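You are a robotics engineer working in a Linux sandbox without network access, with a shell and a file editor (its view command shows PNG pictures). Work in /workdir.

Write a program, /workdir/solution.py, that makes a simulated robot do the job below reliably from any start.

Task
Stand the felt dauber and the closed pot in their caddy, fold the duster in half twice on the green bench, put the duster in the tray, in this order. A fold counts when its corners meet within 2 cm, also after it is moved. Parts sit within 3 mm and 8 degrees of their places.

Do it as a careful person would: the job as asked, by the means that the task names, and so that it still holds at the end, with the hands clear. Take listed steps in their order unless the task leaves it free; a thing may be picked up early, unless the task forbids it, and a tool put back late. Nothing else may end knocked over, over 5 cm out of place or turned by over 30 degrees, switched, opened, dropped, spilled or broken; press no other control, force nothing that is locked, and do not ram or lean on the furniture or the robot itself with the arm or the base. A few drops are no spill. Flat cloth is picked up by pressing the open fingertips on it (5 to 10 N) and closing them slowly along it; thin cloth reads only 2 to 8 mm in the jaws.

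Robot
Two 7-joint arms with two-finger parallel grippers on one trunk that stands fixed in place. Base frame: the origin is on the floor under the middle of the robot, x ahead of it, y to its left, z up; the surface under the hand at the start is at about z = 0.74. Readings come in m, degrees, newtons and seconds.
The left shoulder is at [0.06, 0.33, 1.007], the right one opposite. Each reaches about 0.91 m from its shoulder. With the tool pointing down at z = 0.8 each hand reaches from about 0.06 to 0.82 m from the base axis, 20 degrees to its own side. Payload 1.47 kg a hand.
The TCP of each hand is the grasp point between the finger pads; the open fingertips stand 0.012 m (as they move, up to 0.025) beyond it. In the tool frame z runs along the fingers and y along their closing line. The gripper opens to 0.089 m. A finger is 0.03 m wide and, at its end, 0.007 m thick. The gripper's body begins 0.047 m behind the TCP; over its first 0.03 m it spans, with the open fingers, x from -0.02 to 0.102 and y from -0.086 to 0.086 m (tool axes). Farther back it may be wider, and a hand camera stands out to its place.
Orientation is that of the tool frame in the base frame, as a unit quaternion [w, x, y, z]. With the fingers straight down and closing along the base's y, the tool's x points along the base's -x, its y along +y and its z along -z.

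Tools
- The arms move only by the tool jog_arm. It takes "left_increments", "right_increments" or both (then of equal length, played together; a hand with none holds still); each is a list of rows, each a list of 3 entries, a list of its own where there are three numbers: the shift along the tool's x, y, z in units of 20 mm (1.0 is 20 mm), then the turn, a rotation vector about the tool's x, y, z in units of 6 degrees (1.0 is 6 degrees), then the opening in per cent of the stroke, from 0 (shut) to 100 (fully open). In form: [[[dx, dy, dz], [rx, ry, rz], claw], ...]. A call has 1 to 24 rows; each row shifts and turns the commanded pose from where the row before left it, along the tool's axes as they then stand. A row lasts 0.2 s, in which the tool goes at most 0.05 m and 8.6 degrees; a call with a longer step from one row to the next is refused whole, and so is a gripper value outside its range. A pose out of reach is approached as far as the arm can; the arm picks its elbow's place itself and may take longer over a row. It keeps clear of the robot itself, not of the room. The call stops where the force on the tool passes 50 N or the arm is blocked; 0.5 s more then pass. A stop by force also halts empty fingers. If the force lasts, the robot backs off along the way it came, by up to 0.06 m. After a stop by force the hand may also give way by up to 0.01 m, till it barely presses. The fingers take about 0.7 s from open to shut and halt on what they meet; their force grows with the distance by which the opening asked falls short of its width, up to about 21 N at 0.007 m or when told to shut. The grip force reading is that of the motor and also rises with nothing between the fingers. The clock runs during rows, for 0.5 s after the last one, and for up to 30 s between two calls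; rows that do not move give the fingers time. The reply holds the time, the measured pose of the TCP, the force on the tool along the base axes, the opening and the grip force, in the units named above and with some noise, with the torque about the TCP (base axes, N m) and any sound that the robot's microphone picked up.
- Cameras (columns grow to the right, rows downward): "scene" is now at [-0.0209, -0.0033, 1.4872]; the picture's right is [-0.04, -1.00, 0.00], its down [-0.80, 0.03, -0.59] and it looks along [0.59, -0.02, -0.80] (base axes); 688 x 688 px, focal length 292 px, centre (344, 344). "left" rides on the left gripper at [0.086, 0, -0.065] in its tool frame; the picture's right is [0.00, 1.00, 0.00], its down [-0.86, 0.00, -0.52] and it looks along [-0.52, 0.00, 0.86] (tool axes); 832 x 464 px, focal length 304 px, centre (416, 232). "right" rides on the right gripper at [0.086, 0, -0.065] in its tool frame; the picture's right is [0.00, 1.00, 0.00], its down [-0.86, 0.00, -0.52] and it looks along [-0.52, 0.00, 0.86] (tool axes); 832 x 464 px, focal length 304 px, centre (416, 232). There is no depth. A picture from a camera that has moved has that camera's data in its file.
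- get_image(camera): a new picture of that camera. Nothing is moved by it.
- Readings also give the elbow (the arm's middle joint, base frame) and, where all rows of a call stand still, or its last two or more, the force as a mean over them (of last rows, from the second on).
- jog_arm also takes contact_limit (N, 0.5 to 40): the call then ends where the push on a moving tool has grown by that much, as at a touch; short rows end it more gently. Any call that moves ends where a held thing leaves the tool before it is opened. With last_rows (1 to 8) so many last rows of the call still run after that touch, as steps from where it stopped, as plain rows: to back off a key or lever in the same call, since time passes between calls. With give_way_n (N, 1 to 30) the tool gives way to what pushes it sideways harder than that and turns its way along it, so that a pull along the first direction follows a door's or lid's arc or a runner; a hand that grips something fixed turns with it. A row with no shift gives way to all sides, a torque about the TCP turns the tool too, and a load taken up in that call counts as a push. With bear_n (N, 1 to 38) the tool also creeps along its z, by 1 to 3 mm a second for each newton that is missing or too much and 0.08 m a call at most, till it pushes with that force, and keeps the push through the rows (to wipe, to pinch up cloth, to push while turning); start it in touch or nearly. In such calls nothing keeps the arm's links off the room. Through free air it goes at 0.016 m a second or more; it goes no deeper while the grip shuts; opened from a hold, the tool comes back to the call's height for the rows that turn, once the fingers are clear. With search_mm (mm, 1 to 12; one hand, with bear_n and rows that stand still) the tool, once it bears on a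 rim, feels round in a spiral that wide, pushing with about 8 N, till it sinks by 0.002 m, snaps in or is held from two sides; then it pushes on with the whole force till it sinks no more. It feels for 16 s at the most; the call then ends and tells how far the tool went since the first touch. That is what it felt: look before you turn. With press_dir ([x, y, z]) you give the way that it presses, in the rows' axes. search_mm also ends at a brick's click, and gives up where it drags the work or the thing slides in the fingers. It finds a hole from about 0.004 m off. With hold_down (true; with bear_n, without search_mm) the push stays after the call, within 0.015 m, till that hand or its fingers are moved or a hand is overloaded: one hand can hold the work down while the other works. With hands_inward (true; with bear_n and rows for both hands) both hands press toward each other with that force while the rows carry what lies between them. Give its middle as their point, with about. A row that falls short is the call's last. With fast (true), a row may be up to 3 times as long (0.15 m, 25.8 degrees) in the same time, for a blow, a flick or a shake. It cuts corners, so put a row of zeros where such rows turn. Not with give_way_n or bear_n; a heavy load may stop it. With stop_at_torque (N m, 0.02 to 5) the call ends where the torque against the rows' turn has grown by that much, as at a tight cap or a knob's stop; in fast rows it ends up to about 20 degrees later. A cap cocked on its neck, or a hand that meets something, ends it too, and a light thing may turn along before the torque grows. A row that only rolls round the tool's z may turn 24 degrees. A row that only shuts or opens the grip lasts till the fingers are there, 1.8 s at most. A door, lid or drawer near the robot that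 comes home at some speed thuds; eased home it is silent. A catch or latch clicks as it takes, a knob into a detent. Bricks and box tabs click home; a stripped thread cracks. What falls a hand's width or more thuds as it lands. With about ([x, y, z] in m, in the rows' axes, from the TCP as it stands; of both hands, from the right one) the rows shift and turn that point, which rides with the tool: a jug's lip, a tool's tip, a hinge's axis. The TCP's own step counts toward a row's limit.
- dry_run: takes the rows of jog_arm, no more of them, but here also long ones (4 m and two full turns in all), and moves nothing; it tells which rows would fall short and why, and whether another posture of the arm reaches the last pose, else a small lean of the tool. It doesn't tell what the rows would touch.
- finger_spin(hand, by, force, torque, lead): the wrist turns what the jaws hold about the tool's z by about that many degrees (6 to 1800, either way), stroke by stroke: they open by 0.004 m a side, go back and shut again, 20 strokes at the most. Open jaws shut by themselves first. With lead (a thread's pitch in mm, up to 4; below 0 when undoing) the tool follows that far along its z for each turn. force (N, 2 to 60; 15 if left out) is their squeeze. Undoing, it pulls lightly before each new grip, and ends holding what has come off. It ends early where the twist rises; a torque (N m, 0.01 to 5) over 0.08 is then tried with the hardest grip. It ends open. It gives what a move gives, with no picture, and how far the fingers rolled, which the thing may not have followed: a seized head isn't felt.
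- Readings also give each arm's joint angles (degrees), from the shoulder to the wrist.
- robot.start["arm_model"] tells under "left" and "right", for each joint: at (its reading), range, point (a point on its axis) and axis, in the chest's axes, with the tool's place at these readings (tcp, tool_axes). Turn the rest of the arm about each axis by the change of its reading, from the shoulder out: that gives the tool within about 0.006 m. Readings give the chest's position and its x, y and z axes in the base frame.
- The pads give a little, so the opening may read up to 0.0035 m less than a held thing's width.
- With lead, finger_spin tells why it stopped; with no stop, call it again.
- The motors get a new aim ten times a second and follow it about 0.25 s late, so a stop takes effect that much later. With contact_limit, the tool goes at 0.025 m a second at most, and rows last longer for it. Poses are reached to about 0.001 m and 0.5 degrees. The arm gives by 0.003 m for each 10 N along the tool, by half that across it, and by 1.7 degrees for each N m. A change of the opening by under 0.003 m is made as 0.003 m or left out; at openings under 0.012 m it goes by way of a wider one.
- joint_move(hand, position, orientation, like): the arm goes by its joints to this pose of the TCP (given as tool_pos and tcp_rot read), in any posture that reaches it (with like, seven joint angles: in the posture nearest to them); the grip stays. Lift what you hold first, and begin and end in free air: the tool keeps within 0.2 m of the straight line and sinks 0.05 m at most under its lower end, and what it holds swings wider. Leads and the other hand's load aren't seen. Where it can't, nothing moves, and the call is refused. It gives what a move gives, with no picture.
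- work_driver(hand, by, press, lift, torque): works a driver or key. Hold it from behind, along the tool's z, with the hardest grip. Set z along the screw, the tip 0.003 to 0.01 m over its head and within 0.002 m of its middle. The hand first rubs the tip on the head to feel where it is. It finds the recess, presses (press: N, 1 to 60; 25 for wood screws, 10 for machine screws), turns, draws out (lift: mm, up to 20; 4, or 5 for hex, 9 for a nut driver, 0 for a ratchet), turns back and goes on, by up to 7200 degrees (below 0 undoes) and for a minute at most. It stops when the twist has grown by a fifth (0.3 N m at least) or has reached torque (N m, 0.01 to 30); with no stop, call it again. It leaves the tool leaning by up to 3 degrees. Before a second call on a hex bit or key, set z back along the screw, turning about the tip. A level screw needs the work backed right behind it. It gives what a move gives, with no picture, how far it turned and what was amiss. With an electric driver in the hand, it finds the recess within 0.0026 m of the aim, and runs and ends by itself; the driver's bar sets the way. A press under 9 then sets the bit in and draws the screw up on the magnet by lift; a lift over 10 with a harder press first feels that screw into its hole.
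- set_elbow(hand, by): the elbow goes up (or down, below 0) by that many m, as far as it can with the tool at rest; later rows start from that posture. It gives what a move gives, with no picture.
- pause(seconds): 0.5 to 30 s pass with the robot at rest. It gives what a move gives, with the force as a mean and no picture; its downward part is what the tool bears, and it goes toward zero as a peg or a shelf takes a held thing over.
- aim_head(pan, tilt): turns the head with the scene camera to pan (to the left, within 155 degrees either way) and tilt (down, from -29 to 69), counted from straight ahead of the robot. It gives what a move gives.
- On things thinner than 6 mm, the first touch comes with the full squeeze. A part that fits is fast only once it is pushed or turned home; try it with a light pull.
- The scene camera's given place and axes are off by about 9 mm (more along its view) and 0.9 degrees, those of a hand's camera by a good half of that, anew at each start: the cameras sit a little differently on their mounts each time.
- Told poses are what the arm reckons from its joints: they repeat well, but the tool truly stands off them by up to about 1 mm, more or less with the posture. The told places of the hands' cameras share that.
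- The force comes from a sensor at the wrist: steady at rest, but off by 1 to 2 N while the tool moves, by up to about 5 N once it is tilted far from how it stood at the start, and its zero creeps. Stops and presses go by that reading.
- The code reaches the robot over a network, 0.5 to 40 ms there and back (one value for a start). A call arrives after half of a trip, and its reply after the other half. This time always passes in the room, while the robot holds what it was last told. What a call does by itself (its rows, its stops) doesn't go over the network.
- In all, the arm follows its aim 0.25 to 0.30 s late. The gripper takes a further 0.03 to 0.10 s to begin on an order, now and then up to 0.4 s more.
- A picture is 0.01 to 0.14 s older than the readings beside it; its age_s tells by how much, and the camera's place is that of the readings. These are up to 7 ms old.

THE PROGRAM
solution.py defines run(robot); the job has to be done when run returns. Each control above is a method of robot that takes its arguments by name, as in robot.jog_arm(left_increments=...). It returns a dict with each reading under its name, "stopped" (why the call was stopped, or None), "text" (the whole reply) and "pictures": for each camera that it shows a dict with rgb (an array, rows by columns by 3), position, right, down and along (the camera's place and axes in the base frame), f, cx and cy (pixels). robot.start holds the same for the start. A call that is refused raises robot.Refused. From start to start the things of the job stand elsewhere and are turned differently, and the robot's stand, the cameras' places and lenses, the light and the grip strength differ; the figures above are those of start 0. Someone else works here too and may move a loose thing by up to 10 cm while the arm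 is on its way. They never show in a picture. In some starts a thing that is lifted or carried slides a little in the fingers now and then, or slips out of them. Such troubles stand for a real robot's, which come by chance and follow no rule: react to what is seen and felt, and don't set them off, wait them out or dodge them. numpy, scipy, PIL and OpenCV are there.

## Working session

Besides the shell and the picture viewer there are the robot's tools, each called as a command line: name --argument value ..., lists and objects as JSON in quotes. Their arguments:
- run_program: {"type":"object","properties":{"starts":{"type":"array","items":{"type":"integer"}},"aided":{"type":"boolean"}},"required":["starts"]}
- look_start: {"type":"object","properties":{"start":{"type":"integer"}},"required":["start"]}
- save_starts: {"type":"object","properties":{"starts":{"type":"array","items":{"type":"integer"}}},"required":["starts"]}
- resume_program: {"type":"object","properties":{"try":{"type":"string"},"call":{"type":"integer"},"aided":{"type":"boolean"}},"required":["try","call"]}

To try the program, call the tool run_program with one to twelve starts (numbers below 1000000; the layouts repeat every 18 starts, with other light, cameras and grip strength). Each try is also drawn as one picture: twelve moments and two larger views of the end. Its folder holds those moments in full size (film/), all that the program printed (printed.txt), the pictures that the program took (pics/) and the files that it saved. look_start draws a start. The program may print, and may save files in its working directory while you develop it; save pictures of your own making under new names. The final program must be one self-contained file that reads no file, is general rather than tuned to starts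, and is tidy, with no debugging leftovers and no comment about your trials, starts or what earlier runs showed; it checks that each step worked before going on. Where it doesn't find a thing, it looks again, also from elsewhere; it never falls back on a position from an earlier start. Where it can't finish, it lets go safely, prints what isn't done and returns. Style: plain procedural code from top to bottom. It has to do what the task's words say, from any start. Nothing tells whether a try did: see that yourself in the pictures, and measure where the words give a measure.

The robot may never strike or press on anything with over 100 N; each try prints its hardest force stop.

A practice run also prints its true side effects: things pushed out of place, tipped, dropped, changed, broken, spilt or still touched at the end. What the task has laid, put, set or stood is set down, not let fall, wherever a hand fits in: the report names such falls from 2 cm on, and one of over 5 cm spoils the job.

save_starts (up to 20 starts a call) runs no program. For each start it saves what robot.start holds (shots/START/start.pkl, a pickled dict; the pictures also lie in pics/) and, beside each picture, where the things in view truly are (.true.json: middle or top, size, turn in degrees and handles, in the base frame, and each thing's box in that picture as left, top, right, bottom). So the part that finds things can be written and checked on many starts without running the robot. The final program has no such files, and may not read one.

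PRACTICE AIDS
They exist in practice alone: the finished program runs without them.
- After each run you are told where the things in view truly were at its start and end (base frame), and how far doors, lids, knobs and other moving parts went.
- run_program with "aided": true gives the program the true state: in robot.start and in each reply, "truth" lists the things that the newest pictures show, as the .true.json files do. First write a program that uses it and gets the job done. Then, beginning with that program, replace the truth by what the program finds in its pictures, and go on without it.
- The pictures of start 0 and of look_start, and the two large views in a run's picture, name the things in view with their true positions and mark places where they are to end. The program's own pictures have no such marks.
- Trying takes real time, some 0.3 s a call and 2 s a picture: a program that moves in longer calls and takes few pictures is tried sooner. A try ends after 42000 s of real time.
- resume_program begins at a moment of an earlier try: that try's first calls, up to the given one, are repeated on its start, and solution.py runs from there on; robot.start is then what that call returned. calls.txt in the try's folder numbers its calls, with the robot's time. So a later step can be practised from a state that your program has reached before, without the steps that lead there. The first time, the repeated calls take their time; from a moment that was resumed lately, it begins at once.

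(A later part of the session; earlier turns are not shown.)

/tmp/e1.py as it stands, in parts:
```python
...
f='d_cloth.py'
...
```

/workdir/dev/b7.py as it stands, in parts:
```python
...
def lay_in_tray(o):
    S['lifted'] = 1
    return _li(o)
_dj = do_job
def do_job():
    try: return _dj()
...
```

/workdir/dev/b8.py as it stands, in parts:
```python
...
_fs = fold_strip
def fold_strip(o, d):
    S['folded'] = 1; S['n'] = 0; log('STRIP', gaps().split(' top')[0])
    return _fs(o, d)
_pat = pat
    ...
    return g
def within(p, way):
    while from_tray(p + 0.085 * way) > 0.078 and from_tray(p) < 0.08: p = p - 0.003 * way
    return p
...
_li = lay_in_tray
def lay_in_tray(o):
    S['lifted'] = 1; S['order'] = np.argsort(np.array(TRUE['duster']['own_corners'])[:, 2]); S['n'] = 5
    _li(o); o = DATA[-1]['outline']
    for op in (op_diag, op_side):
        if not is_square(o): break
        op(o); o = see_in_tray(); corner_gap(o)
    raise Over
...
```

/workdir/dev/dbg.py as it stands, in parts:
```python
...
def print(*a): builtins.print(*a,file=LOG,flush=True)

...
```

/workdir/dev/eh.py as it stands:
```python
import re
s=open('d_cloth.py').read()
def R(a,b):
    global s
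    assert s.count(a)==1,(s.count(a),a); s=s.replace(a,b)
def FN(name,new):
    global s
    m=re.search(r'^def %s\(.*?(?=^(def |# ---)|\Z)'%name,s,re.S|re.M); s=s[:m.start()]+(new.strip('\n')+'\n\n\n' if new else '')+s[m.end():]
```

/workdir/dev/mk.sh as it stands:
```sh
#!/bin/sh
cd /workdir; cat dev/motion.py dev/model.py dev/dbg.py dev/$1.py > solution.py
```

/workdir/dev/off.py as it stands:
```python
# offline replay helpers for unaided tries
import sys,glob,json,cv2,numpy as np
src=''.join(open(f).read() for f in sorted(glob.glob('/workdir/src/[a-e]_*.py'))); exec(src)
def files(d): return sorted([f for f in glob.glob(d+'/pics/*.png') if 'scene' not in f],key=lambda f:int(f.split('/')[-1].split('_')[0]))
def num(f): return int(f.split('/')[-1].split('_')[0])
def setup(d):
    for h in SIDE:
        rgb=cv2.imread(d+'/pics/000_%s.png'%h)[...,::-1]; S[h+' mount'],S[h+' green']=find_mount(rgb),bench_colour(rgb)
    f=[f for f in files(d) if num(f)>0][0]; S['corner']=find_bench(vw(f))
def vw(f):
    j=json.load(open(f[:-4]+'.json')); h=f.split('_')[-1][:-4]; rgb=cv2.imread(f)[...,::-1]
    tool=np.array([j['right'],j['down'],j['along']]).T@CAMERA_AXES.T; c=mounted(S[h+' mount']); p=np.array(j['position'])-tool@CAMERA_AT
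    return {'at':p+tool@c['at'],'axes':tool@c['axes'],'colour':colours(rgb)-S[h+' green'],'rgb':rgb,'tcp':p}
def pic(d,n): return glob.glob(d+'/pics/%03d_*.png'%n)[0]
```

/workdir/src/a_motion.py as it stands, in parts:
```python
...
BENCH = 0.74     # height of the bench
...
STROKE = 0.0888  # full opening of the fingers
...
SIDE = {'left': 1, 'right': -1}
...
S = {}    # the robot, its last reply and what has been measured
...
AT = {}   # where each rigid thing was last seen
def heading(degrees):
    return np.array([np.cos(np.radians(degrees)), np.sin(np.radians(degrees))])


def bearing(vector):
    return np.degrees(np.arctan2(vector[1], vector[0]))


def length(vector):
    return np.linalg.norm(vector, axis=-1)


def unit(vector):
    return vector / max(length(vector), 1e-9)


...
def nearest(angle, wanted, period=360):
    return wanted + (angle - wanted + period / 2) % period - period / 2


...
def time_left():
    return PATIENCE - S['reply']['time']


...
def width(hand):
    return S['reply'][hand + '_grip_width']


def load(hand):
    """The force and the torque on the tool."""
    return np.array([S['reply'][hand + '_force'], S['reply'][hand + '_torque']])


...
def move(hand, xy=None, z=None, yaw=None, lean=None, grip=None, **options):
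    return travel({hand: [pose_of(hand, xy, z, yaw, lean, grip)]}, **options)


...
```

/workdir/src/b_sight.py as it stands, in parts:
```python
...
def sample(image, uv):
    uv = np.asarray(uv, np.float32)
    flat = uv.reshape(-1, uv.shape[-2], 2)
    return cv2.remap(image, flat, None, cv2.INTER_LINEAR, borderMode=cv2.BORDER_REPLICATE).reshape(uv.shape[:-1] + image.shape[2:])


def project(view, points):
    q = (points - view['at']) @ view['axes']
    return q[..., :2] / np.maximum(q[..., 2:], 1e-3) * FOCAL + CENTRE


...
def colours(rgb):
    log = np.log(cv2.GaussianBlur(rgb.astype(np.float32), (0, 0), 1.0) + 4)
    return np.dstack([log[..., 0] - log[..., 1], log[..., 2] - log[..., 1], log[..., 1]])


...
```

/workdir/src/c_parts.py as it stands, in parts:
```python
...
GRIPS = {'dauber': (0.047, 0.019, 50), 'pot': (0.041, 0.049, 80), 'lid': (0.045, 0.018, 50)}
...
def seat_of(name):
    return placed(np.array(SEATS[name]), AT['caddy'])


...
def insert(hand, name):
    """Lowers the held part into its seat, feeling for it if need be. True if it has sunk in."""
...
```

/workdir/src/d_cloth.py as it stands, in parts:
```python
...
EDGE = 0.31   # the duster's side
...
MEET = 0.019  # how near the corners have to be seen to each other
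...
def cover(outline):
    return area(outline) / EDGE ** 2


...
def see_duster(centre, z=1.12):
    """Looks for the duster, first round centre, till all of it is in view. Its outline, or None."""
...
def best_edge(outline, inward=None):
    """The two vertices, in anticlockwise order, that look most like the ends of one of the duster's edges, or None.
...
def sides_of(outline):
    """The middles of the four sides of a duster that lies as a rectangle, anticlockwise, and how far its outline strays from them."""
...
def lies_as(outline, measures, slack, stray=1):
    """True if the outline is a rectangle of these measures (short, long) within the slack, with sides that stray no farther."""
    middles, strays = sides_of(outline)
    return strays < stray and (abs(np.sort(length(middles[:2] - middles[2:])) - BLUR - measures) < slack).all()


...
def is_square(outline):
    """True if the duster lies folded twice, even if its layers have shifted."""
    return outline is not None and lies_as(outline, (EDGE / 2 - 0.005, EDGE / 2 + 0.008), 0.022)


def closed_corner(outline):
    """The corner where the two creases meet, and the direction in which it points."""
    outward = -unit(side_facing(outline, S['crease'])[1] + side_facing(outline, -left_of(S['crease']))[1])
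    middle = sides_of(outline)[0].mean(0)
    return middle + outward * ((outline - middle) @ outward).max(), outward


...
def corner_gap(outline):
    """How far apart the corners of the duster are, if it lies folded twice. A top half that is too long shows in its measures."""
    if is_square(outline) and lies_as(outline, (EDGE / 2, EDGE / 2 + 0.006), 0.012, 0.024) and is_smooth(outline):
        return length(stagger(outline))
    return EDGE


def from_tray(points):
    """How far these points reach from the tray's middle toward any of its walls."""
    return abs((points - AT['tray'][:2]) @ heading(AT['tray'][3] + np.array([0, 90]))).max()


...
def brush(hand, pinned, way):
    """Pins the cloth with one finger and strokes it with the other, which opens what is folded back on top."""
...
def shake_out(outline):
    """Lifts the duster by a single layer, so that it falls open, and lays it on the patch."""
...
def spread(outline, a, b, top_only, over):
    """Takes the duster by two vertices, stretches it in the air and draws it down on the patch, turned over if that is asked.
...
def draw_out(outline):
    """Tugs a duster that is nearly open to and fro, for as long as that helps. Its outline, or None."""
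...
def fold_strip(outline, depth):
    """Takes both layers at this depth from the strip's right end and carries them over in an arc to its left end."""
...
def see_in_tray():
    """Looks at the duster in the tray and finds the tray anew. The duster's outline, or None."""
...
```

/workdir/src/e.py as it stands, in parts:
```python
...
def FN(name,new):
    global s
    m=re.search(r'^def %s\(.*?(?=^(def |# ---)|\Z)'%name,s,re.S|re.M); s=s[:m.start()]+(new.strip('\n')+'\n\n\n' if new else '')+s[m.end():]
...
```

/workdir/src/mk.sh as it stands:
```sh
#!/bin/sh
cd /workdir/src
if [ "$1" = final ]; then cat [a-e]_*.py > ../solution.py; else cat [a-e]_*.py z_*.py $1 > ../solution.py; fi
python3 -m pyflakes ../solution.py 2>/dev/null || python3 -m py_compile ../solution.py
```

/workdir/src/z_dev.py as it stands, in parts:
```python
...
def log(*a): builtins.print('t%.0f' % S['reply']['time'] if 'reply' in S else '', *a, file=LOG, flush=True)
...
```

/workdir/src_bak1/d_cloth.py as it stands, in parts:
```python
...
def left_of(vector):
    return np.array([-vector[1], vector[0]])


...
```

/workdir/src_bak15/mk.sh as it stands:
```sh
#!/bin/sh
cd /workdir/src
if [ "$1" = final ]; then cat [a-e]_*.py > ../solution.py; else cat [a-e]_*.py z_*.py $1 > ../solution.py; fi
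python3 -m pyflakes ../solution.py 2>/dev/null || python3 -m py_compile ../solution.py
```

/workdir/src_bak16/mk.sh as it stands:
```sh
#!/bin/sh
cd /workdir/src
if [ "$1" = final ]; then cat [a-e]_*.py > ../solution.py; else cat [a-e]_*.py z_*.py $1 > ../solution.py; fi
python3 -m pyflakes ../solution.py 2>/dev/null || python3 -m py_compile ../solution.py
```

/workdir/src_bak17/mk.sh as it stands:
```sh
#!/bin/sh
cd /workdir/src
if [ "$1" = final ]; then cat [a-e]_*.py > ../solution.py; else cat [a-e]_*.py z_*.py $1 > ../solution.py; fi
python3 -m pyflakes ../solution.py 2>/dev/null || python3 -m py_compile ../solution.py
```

View /workdir/dev/v.jpg

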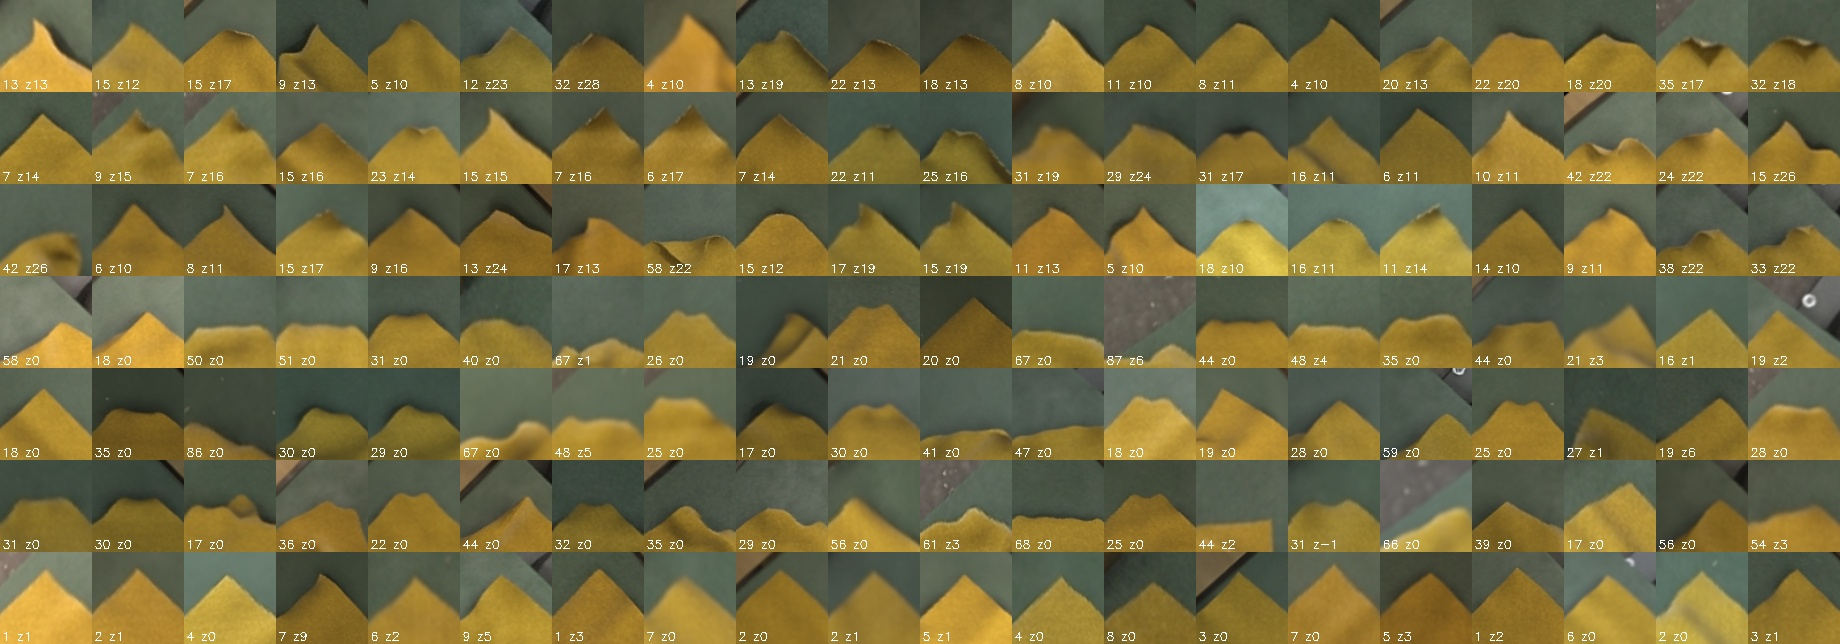

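```bash
cd /workdir/dev; cat > ed2.py <<'E'
import pickle,numpy as np,cv2
R=pickle.load(open('ed.pkl','rb'))
for r in R:
    c=r['col']; m=(c[...,0]-c[...,1]>0.42).astype(np.uint8); d=cv2.distanceTransform(np.pad(m,10,'edge'),cv2.DIST_L2,3)[10:-10,10:-10]; L=c[...,2]
    reg=(np.arange(80)[:,None]<15+1000*r['miss']+22)
    r['f']=[]
    for e in (3,4,5):
        i=(d>e)&reg; r['f'].append(np.median(L[d>8])-L[i].min() if i.any() and (d>8).any() else 0)
    bh=cv2.morphologyEx(L,cv2.MORPH_BLACKHAT,cv2.getStructuringElement(2,(11,11))); i=(d>2)&reg; r['f'].append(bh[i].max() if i.any() else 0)
    y=c[...,0]-c[...,1]; r['f'].append(y[i].max()-np.median(y[d>8]) if i.any() and (d>8).any() else 0)
    y=c[...,0]; r['f'].append(y[i].max()-np.median(y[d>8]) if i.any() and (d>8).any() else 0)
    r['f']+= [r['blunt']*10,r['miss']*10]
G={'bigup':[r for r in R if r['z']>0.01 and np.hypot(r['z'],r['off'])>0.023],'mildup':[r for r in R if r['z']>0.01 and np.hypot(r['z'],r['off'])<=0.023],'under':[r for r in R if r['z']<0.007 and r['off']>0.016 and r['blunt']>0.026],'good':[r for r in R if np.hypot(r['z'],r['off'])<0.012]}
for k,g in G.items(): print(k,len(g),' | '.join(' '.join('%.0f'%(100*x) for x in p) for p in np.percentile([r['f'] for r in g],[10,30,50,70,90,98],axis=0).T))
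E
python3 ed2.py
```

```text
bigup 84 20 32 41 51 68 93 | 14 29 38 49 67 90 | 11 24 34 45 66 87 | 4 10 14 22 40 47 | 2 3 5 8 16 23 | 1 1 2 3 5 8 | 18 24 31 38 52 72 | 7 14 17 21 25 32
mildup 122 11 18 30 39 56 83 | 6 12 22 32 53 63 | 4 7 15 30 51 62 | 1 3 7 13 24 30 | 1 2 4 5 8 10 | 0 1 1 1 2 4 | 14 16 18 21 30 36 | 1 3 6 8 13 17
under 153 8 13 17 22 31 57 | 6 10 15 19 27 57 | 5 9 13 18 25 57 | 2 5 7 10 17 39 | 3 4 5 6 9 16 | 1 1 1 1 2 3 | 31 38 46 57 69 81 | 14 17 21 28 34 46
good 1473 7 9 12 17 30 78 | 4 7 10 15 25 72 | 3 6 8 13 23 64 | 1 2 2 3 7 41 | 0 2 3 4 6 10 | 0 1 1 1 1 2 | 15 16 17 18 21 24 | -0 2 3 5 8 12
```

```bash
cd /workdir; cp -r src src_bak18; cd src; cat ../dev/eh.py - > e.py <<'E'
FN('toil','''
def toil(path):
    """How poor a tow is: for coming over the rim askew to the tray's diagonal and for passing close to the caddy."""
    spots, ways = path
    room = min(length(spots - 0.068 * ways - seat_of(name)[:2]).min() for name in ('pot', 'dauber'))
    askew = abs(nearest(bearing(ways.T) - AT['tray'][3] - 45, 0, 90))
    return np.interp([-0.1, -0.05, 0], -length(spots - spots[-1]), askew).mean() + 1000 * max(0.135 - room, 0)
''')
R("for slant in (25, 30, 35, 40, 45)","for slant in (25, 30, 35, 40, 45)")
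R("0.085 * heading(across + 35)","0.083 * heading(across + 0.75 * slant - 2)")
R("(abs(along) < length(b - a) / 2 - 0.02)","(abs(along) < 0.35 * length(b - a))")
FN('ears','''
def ears(outline):
    """The corners of the open duster that are blunt or missing: the way each should point, its depth and whether it is turned up.

    A corner that is turned up shows a dark fold in the last overview, and one that is tucked under does not.
    """
    middles, found = sides_of(outline)[0], []
    inward = left_of(heading(bearing((np.roll(outline, -4, 0) - np.roll(outline, 4, 0)).T))).T
    border = outline + np.arange(0.003, 0.012, 0.002)[:, None, None] * inward
    light = sample(S['view']['colour'], project(S['view'], np.insert(border, 2, BENCH + 0.002, 2)))[..., 2]
    for corner in middles + np.roll(middles, 1, 0) - middles.mean(0):
        way = unit(corner - middles.mean(0))
        short = (corner - outline) @ way
        if short.min() > 0.017 or np.ptp(outline[short < short.min() + 0.006] @ left_of(way)) > 0.028:
            found.append((way, short.min(), np.median(light) - light[:, short < short.min() + 0.015].min() > 0.26 + 12 * S['leeway']))
    return found
''')
FN('is_flat','''
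def is_flat(outline):
    """True if the duster lies open. Given leeway, small corners may be tucked under in a half that the first fold can open them in."""
    leeway, found = S['leeway'], ears(outline)
    return (cover(outline) > 0.975 - 3 * leeway and lies_as(outline, EDGE, 0.011 + leeway, 0.02 + leeway)
            and all(leeway and depth < 0.022 + leeway and not turned_up for _, depth, turned_up in found)
            and any(all(way @ heading(half) > 0 for way, _, _ in found) for half in (90, 180)))
''')
FN('lay_flat','''
def lay_flat(outline):
    """Works on the duster till it lies flat and open. Its outline, or None.

    It is turned over where a corner stands up or a hem stays tucked under. Each round that leaves a flaw gives more leeway.
    """
    S['hem'], S['in vain'], fails, stuck = np.zeros(2), [], 0, 0
    while outline is not None and not is_flat(outline) and time_left() > 0:
        before, edge = outline, best_edge(outline)
        if not edge or fails == 3 or from_tray(outline) < 0.15:
            shake_out(outline)
            outline, fails = see_duster(S['patch']), 0
            continue
        over = (stuck >= 2 and cover(outline) > 0.74) or (cover(outline) > 0.97 and any(ear[2] for ear in ears(outline)))
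        spread(outline, *edge, top_only=fails > 0 and cover(outline) < 0.6, over=over)
        outline = see_duster(S['patch'])
        if outline is None:
            break
        fails = fails + 1 if cover(outline) < min(cover(before) + 0.1, 0.7) else 0
        if length(outline.mean(0) - before.mean(0)) < 0.02:
            S['in vain'].append(before[[edge[0][0], edge[1][0]]])
        if over:
            stuck = 0
        elif S['hem'].any():
            outline = draw_out(outline)
            if outline is not None and not is_flat(outline) and (cover(outline) > 0.9 or sides_of(outline)[1] < 0.02):
                stuck, S['leeway'] = stuck + 1, S['leeway'] + 0.003
    return outline if outline is not None and is_flat(outline) else None
''')
R('''lays it down as a strip."""''','''lays it down as a strip.

    Tucked corners are put in the half that lands below, where they fall open.
    """''')
R("""    for line in sorted(lines, key=lambda ends: sum(map(strain, SIDE, ends)) - 6 * abs(unit(ends[0] - ends[1])[0])):
""","""    flaws = [sum(map(strain, SIDE, (a, b))) - 6 * abs(unit(a - b)[0]) + 30 * sum(ear[0] @ left_of(b - a) > 0 for ear in ears(outline))
             for a, b in lines]
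    for line in np.array(lines)[np.argsort(flaws)]:
""")
R("def fold_strip(outline, depth):","def fold_strip(outline, depth, aside):")
R('''to its left end."""''','''to its left end.

    They land a little toward the open edges, since the tow into the tray shifts them the other way.
    """''')
R("""    S['crease'] = -way
""","""    start, S['crease'] = start + aside * left_of(way), -way
""")
R("""    radius = length(goal - start) / 2 - 0.006 - depth
""","""    radius, way = length(goal - start) / 2 - 0.007 - depth, heading(bearing(way) - 0.8)
""")
R("for depth in (0.042, 0.046, 0.039):","for depth, aside in ((0.042, 0), (0.047, -0.008), (0.039, 0.008)):")
R("fold_strip(outline, depth)\n","fold_strip(outline, depth, aside)\n")
R("""    outline = see_in_tray()
    return corner_gap(outline) < MEET and from_tray(outline) < 0.135""","""    outline = see_in_tray()
    gap = corner_gap(outline)
    for limit, ahead in ((0.015, 0.05), (MEET, 0.005)):
        if gap > limit and is_square(outline):
            outward = closed_corner(outline)[1]
            brush('right', sides_of(outline)[0].mean(0) + ahead * outward, -outward)
            outline = see_in_tray()
            gap = corner_gap(outline)
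    return gap < MEET and from_tray(outline) < 0.135""")
R("Brings the folded duster into the tray. True if it is seen to lie there with its corners together.","Brings the folded duster into the tray and strokes out ripples. True if it is seen there with its corners together.")
open('d_cloth.py','w').write(s)
s=open('c_parts.py').read()
R("""    move(hand, grip=(GRIPS[name][1] + 0.014) / STROKE * 100, rest=1)
""","""    if 0.003 < width(hand) < GRIPS[name][1] + 0.014:
        move(hand, grip=(GRIPS[name][1] + 0.014) / STROKE * 100, rest=1)
""")
open('c_parts.py','w').write(s)
E
python3 e.py; cd ../dev; cat > ed3.py <<'E'
import off; from off import *
import pickle,collections
from multiprocessing import Pool
def one(f):
    out=[]; S['leeway']=0.003
    for k,d in enumerate(pickle.load(open(f,'rb'))):
        o=d['outline']
        if not d['truth'] or cover(o)<0.95: continue
        S['view']=dict(d['view'],colour=colours(d['rgb'])-d['green']['left']); m=sides_of(o)[0]; C=np.array(d['truth']['own_corners']); E=ears(o)
        if not lies_as(o,EDGE,0.014,0.023): continue
        for c in m+np.roll(m,1,0)-m.mean(0):
            t=C[np.argmin(length(C[:,:2]-c))]; of,z=length(t[:2]-c),t[2]-.741; e=[x for x in E if x[0]@unit(c-m.mean(0))>.9]
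            out.append((('bigup' if np.hypot(of,z)>.023 else 'mildup') if z>.01 else 'under%d'%(of//.02*20) if of>.02 else 'good', 'none' if not e else 'UP' if e[0][2] else 'small' if e[0][1]<.025 else 'large'))
    return out
if __name__=='__main__':
    F=[f for f in sorted(glob.glob('/workdir/runs/*/data.pkl')) if int(f.split('/')[3][:3])>=100 and f.split('/')[3].count('_')==1]
    print(sorted(collections.Counter(sum(Pool(4).map(one,F),[])).items()))
E
timeout 500 python3 ed3.py
```

```text
[(('bigup', 'UP'), 46), (('bigup', 'none'), 19), (('bigup', 'small'), 12), (('good', 'UP'), 7), (('good', 'none'), 1421), (('good', 'small'), 14), (('mildup', 'UP'), 17), (('mildup', 'none'), 86), (('mildup', 'small'), 3), (('under20', 'UP'), 5), (('under20', 'large'), 5), (('under20', 'none'), 14), (('under20', 'small'), 71), (('under40', 'UP'), 4), (('under40', 'large'), 29), (('under40', 'small'), 9), (('under60', 'UP'), 3), (('under60', 'large'), 15)]
```

```bash
cd /workdir/src; python3 - <<'E'
s=open('../dev/b8.py').read()
s=s.replace('> 520','> 680').replace('> 600','> 760').replace('def fold_strip(o, d):','def fold_strip(o, *d):').replace('_fs(o, d)','_fs(o, *d)')
a=s.index('def within'); b=s.index('_li = ')
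s=s[:a]+s[b:]
a=s.index("    _li(o); o ="); b=s.index('_dj =')
s=s[:a]+"    return _li(o)\nhook('fold_sheet', lambda r, o: log('EARS', [(round(bearing(w)), round(1000 * d), bool(u)) for w, d, u in ears(o)], S['leeway']))\n"+s[b:]
open('../dev/b9.py','w').write(s)
E
sh mk.sh ../dev/b9.py
```

```text
(no output)
```

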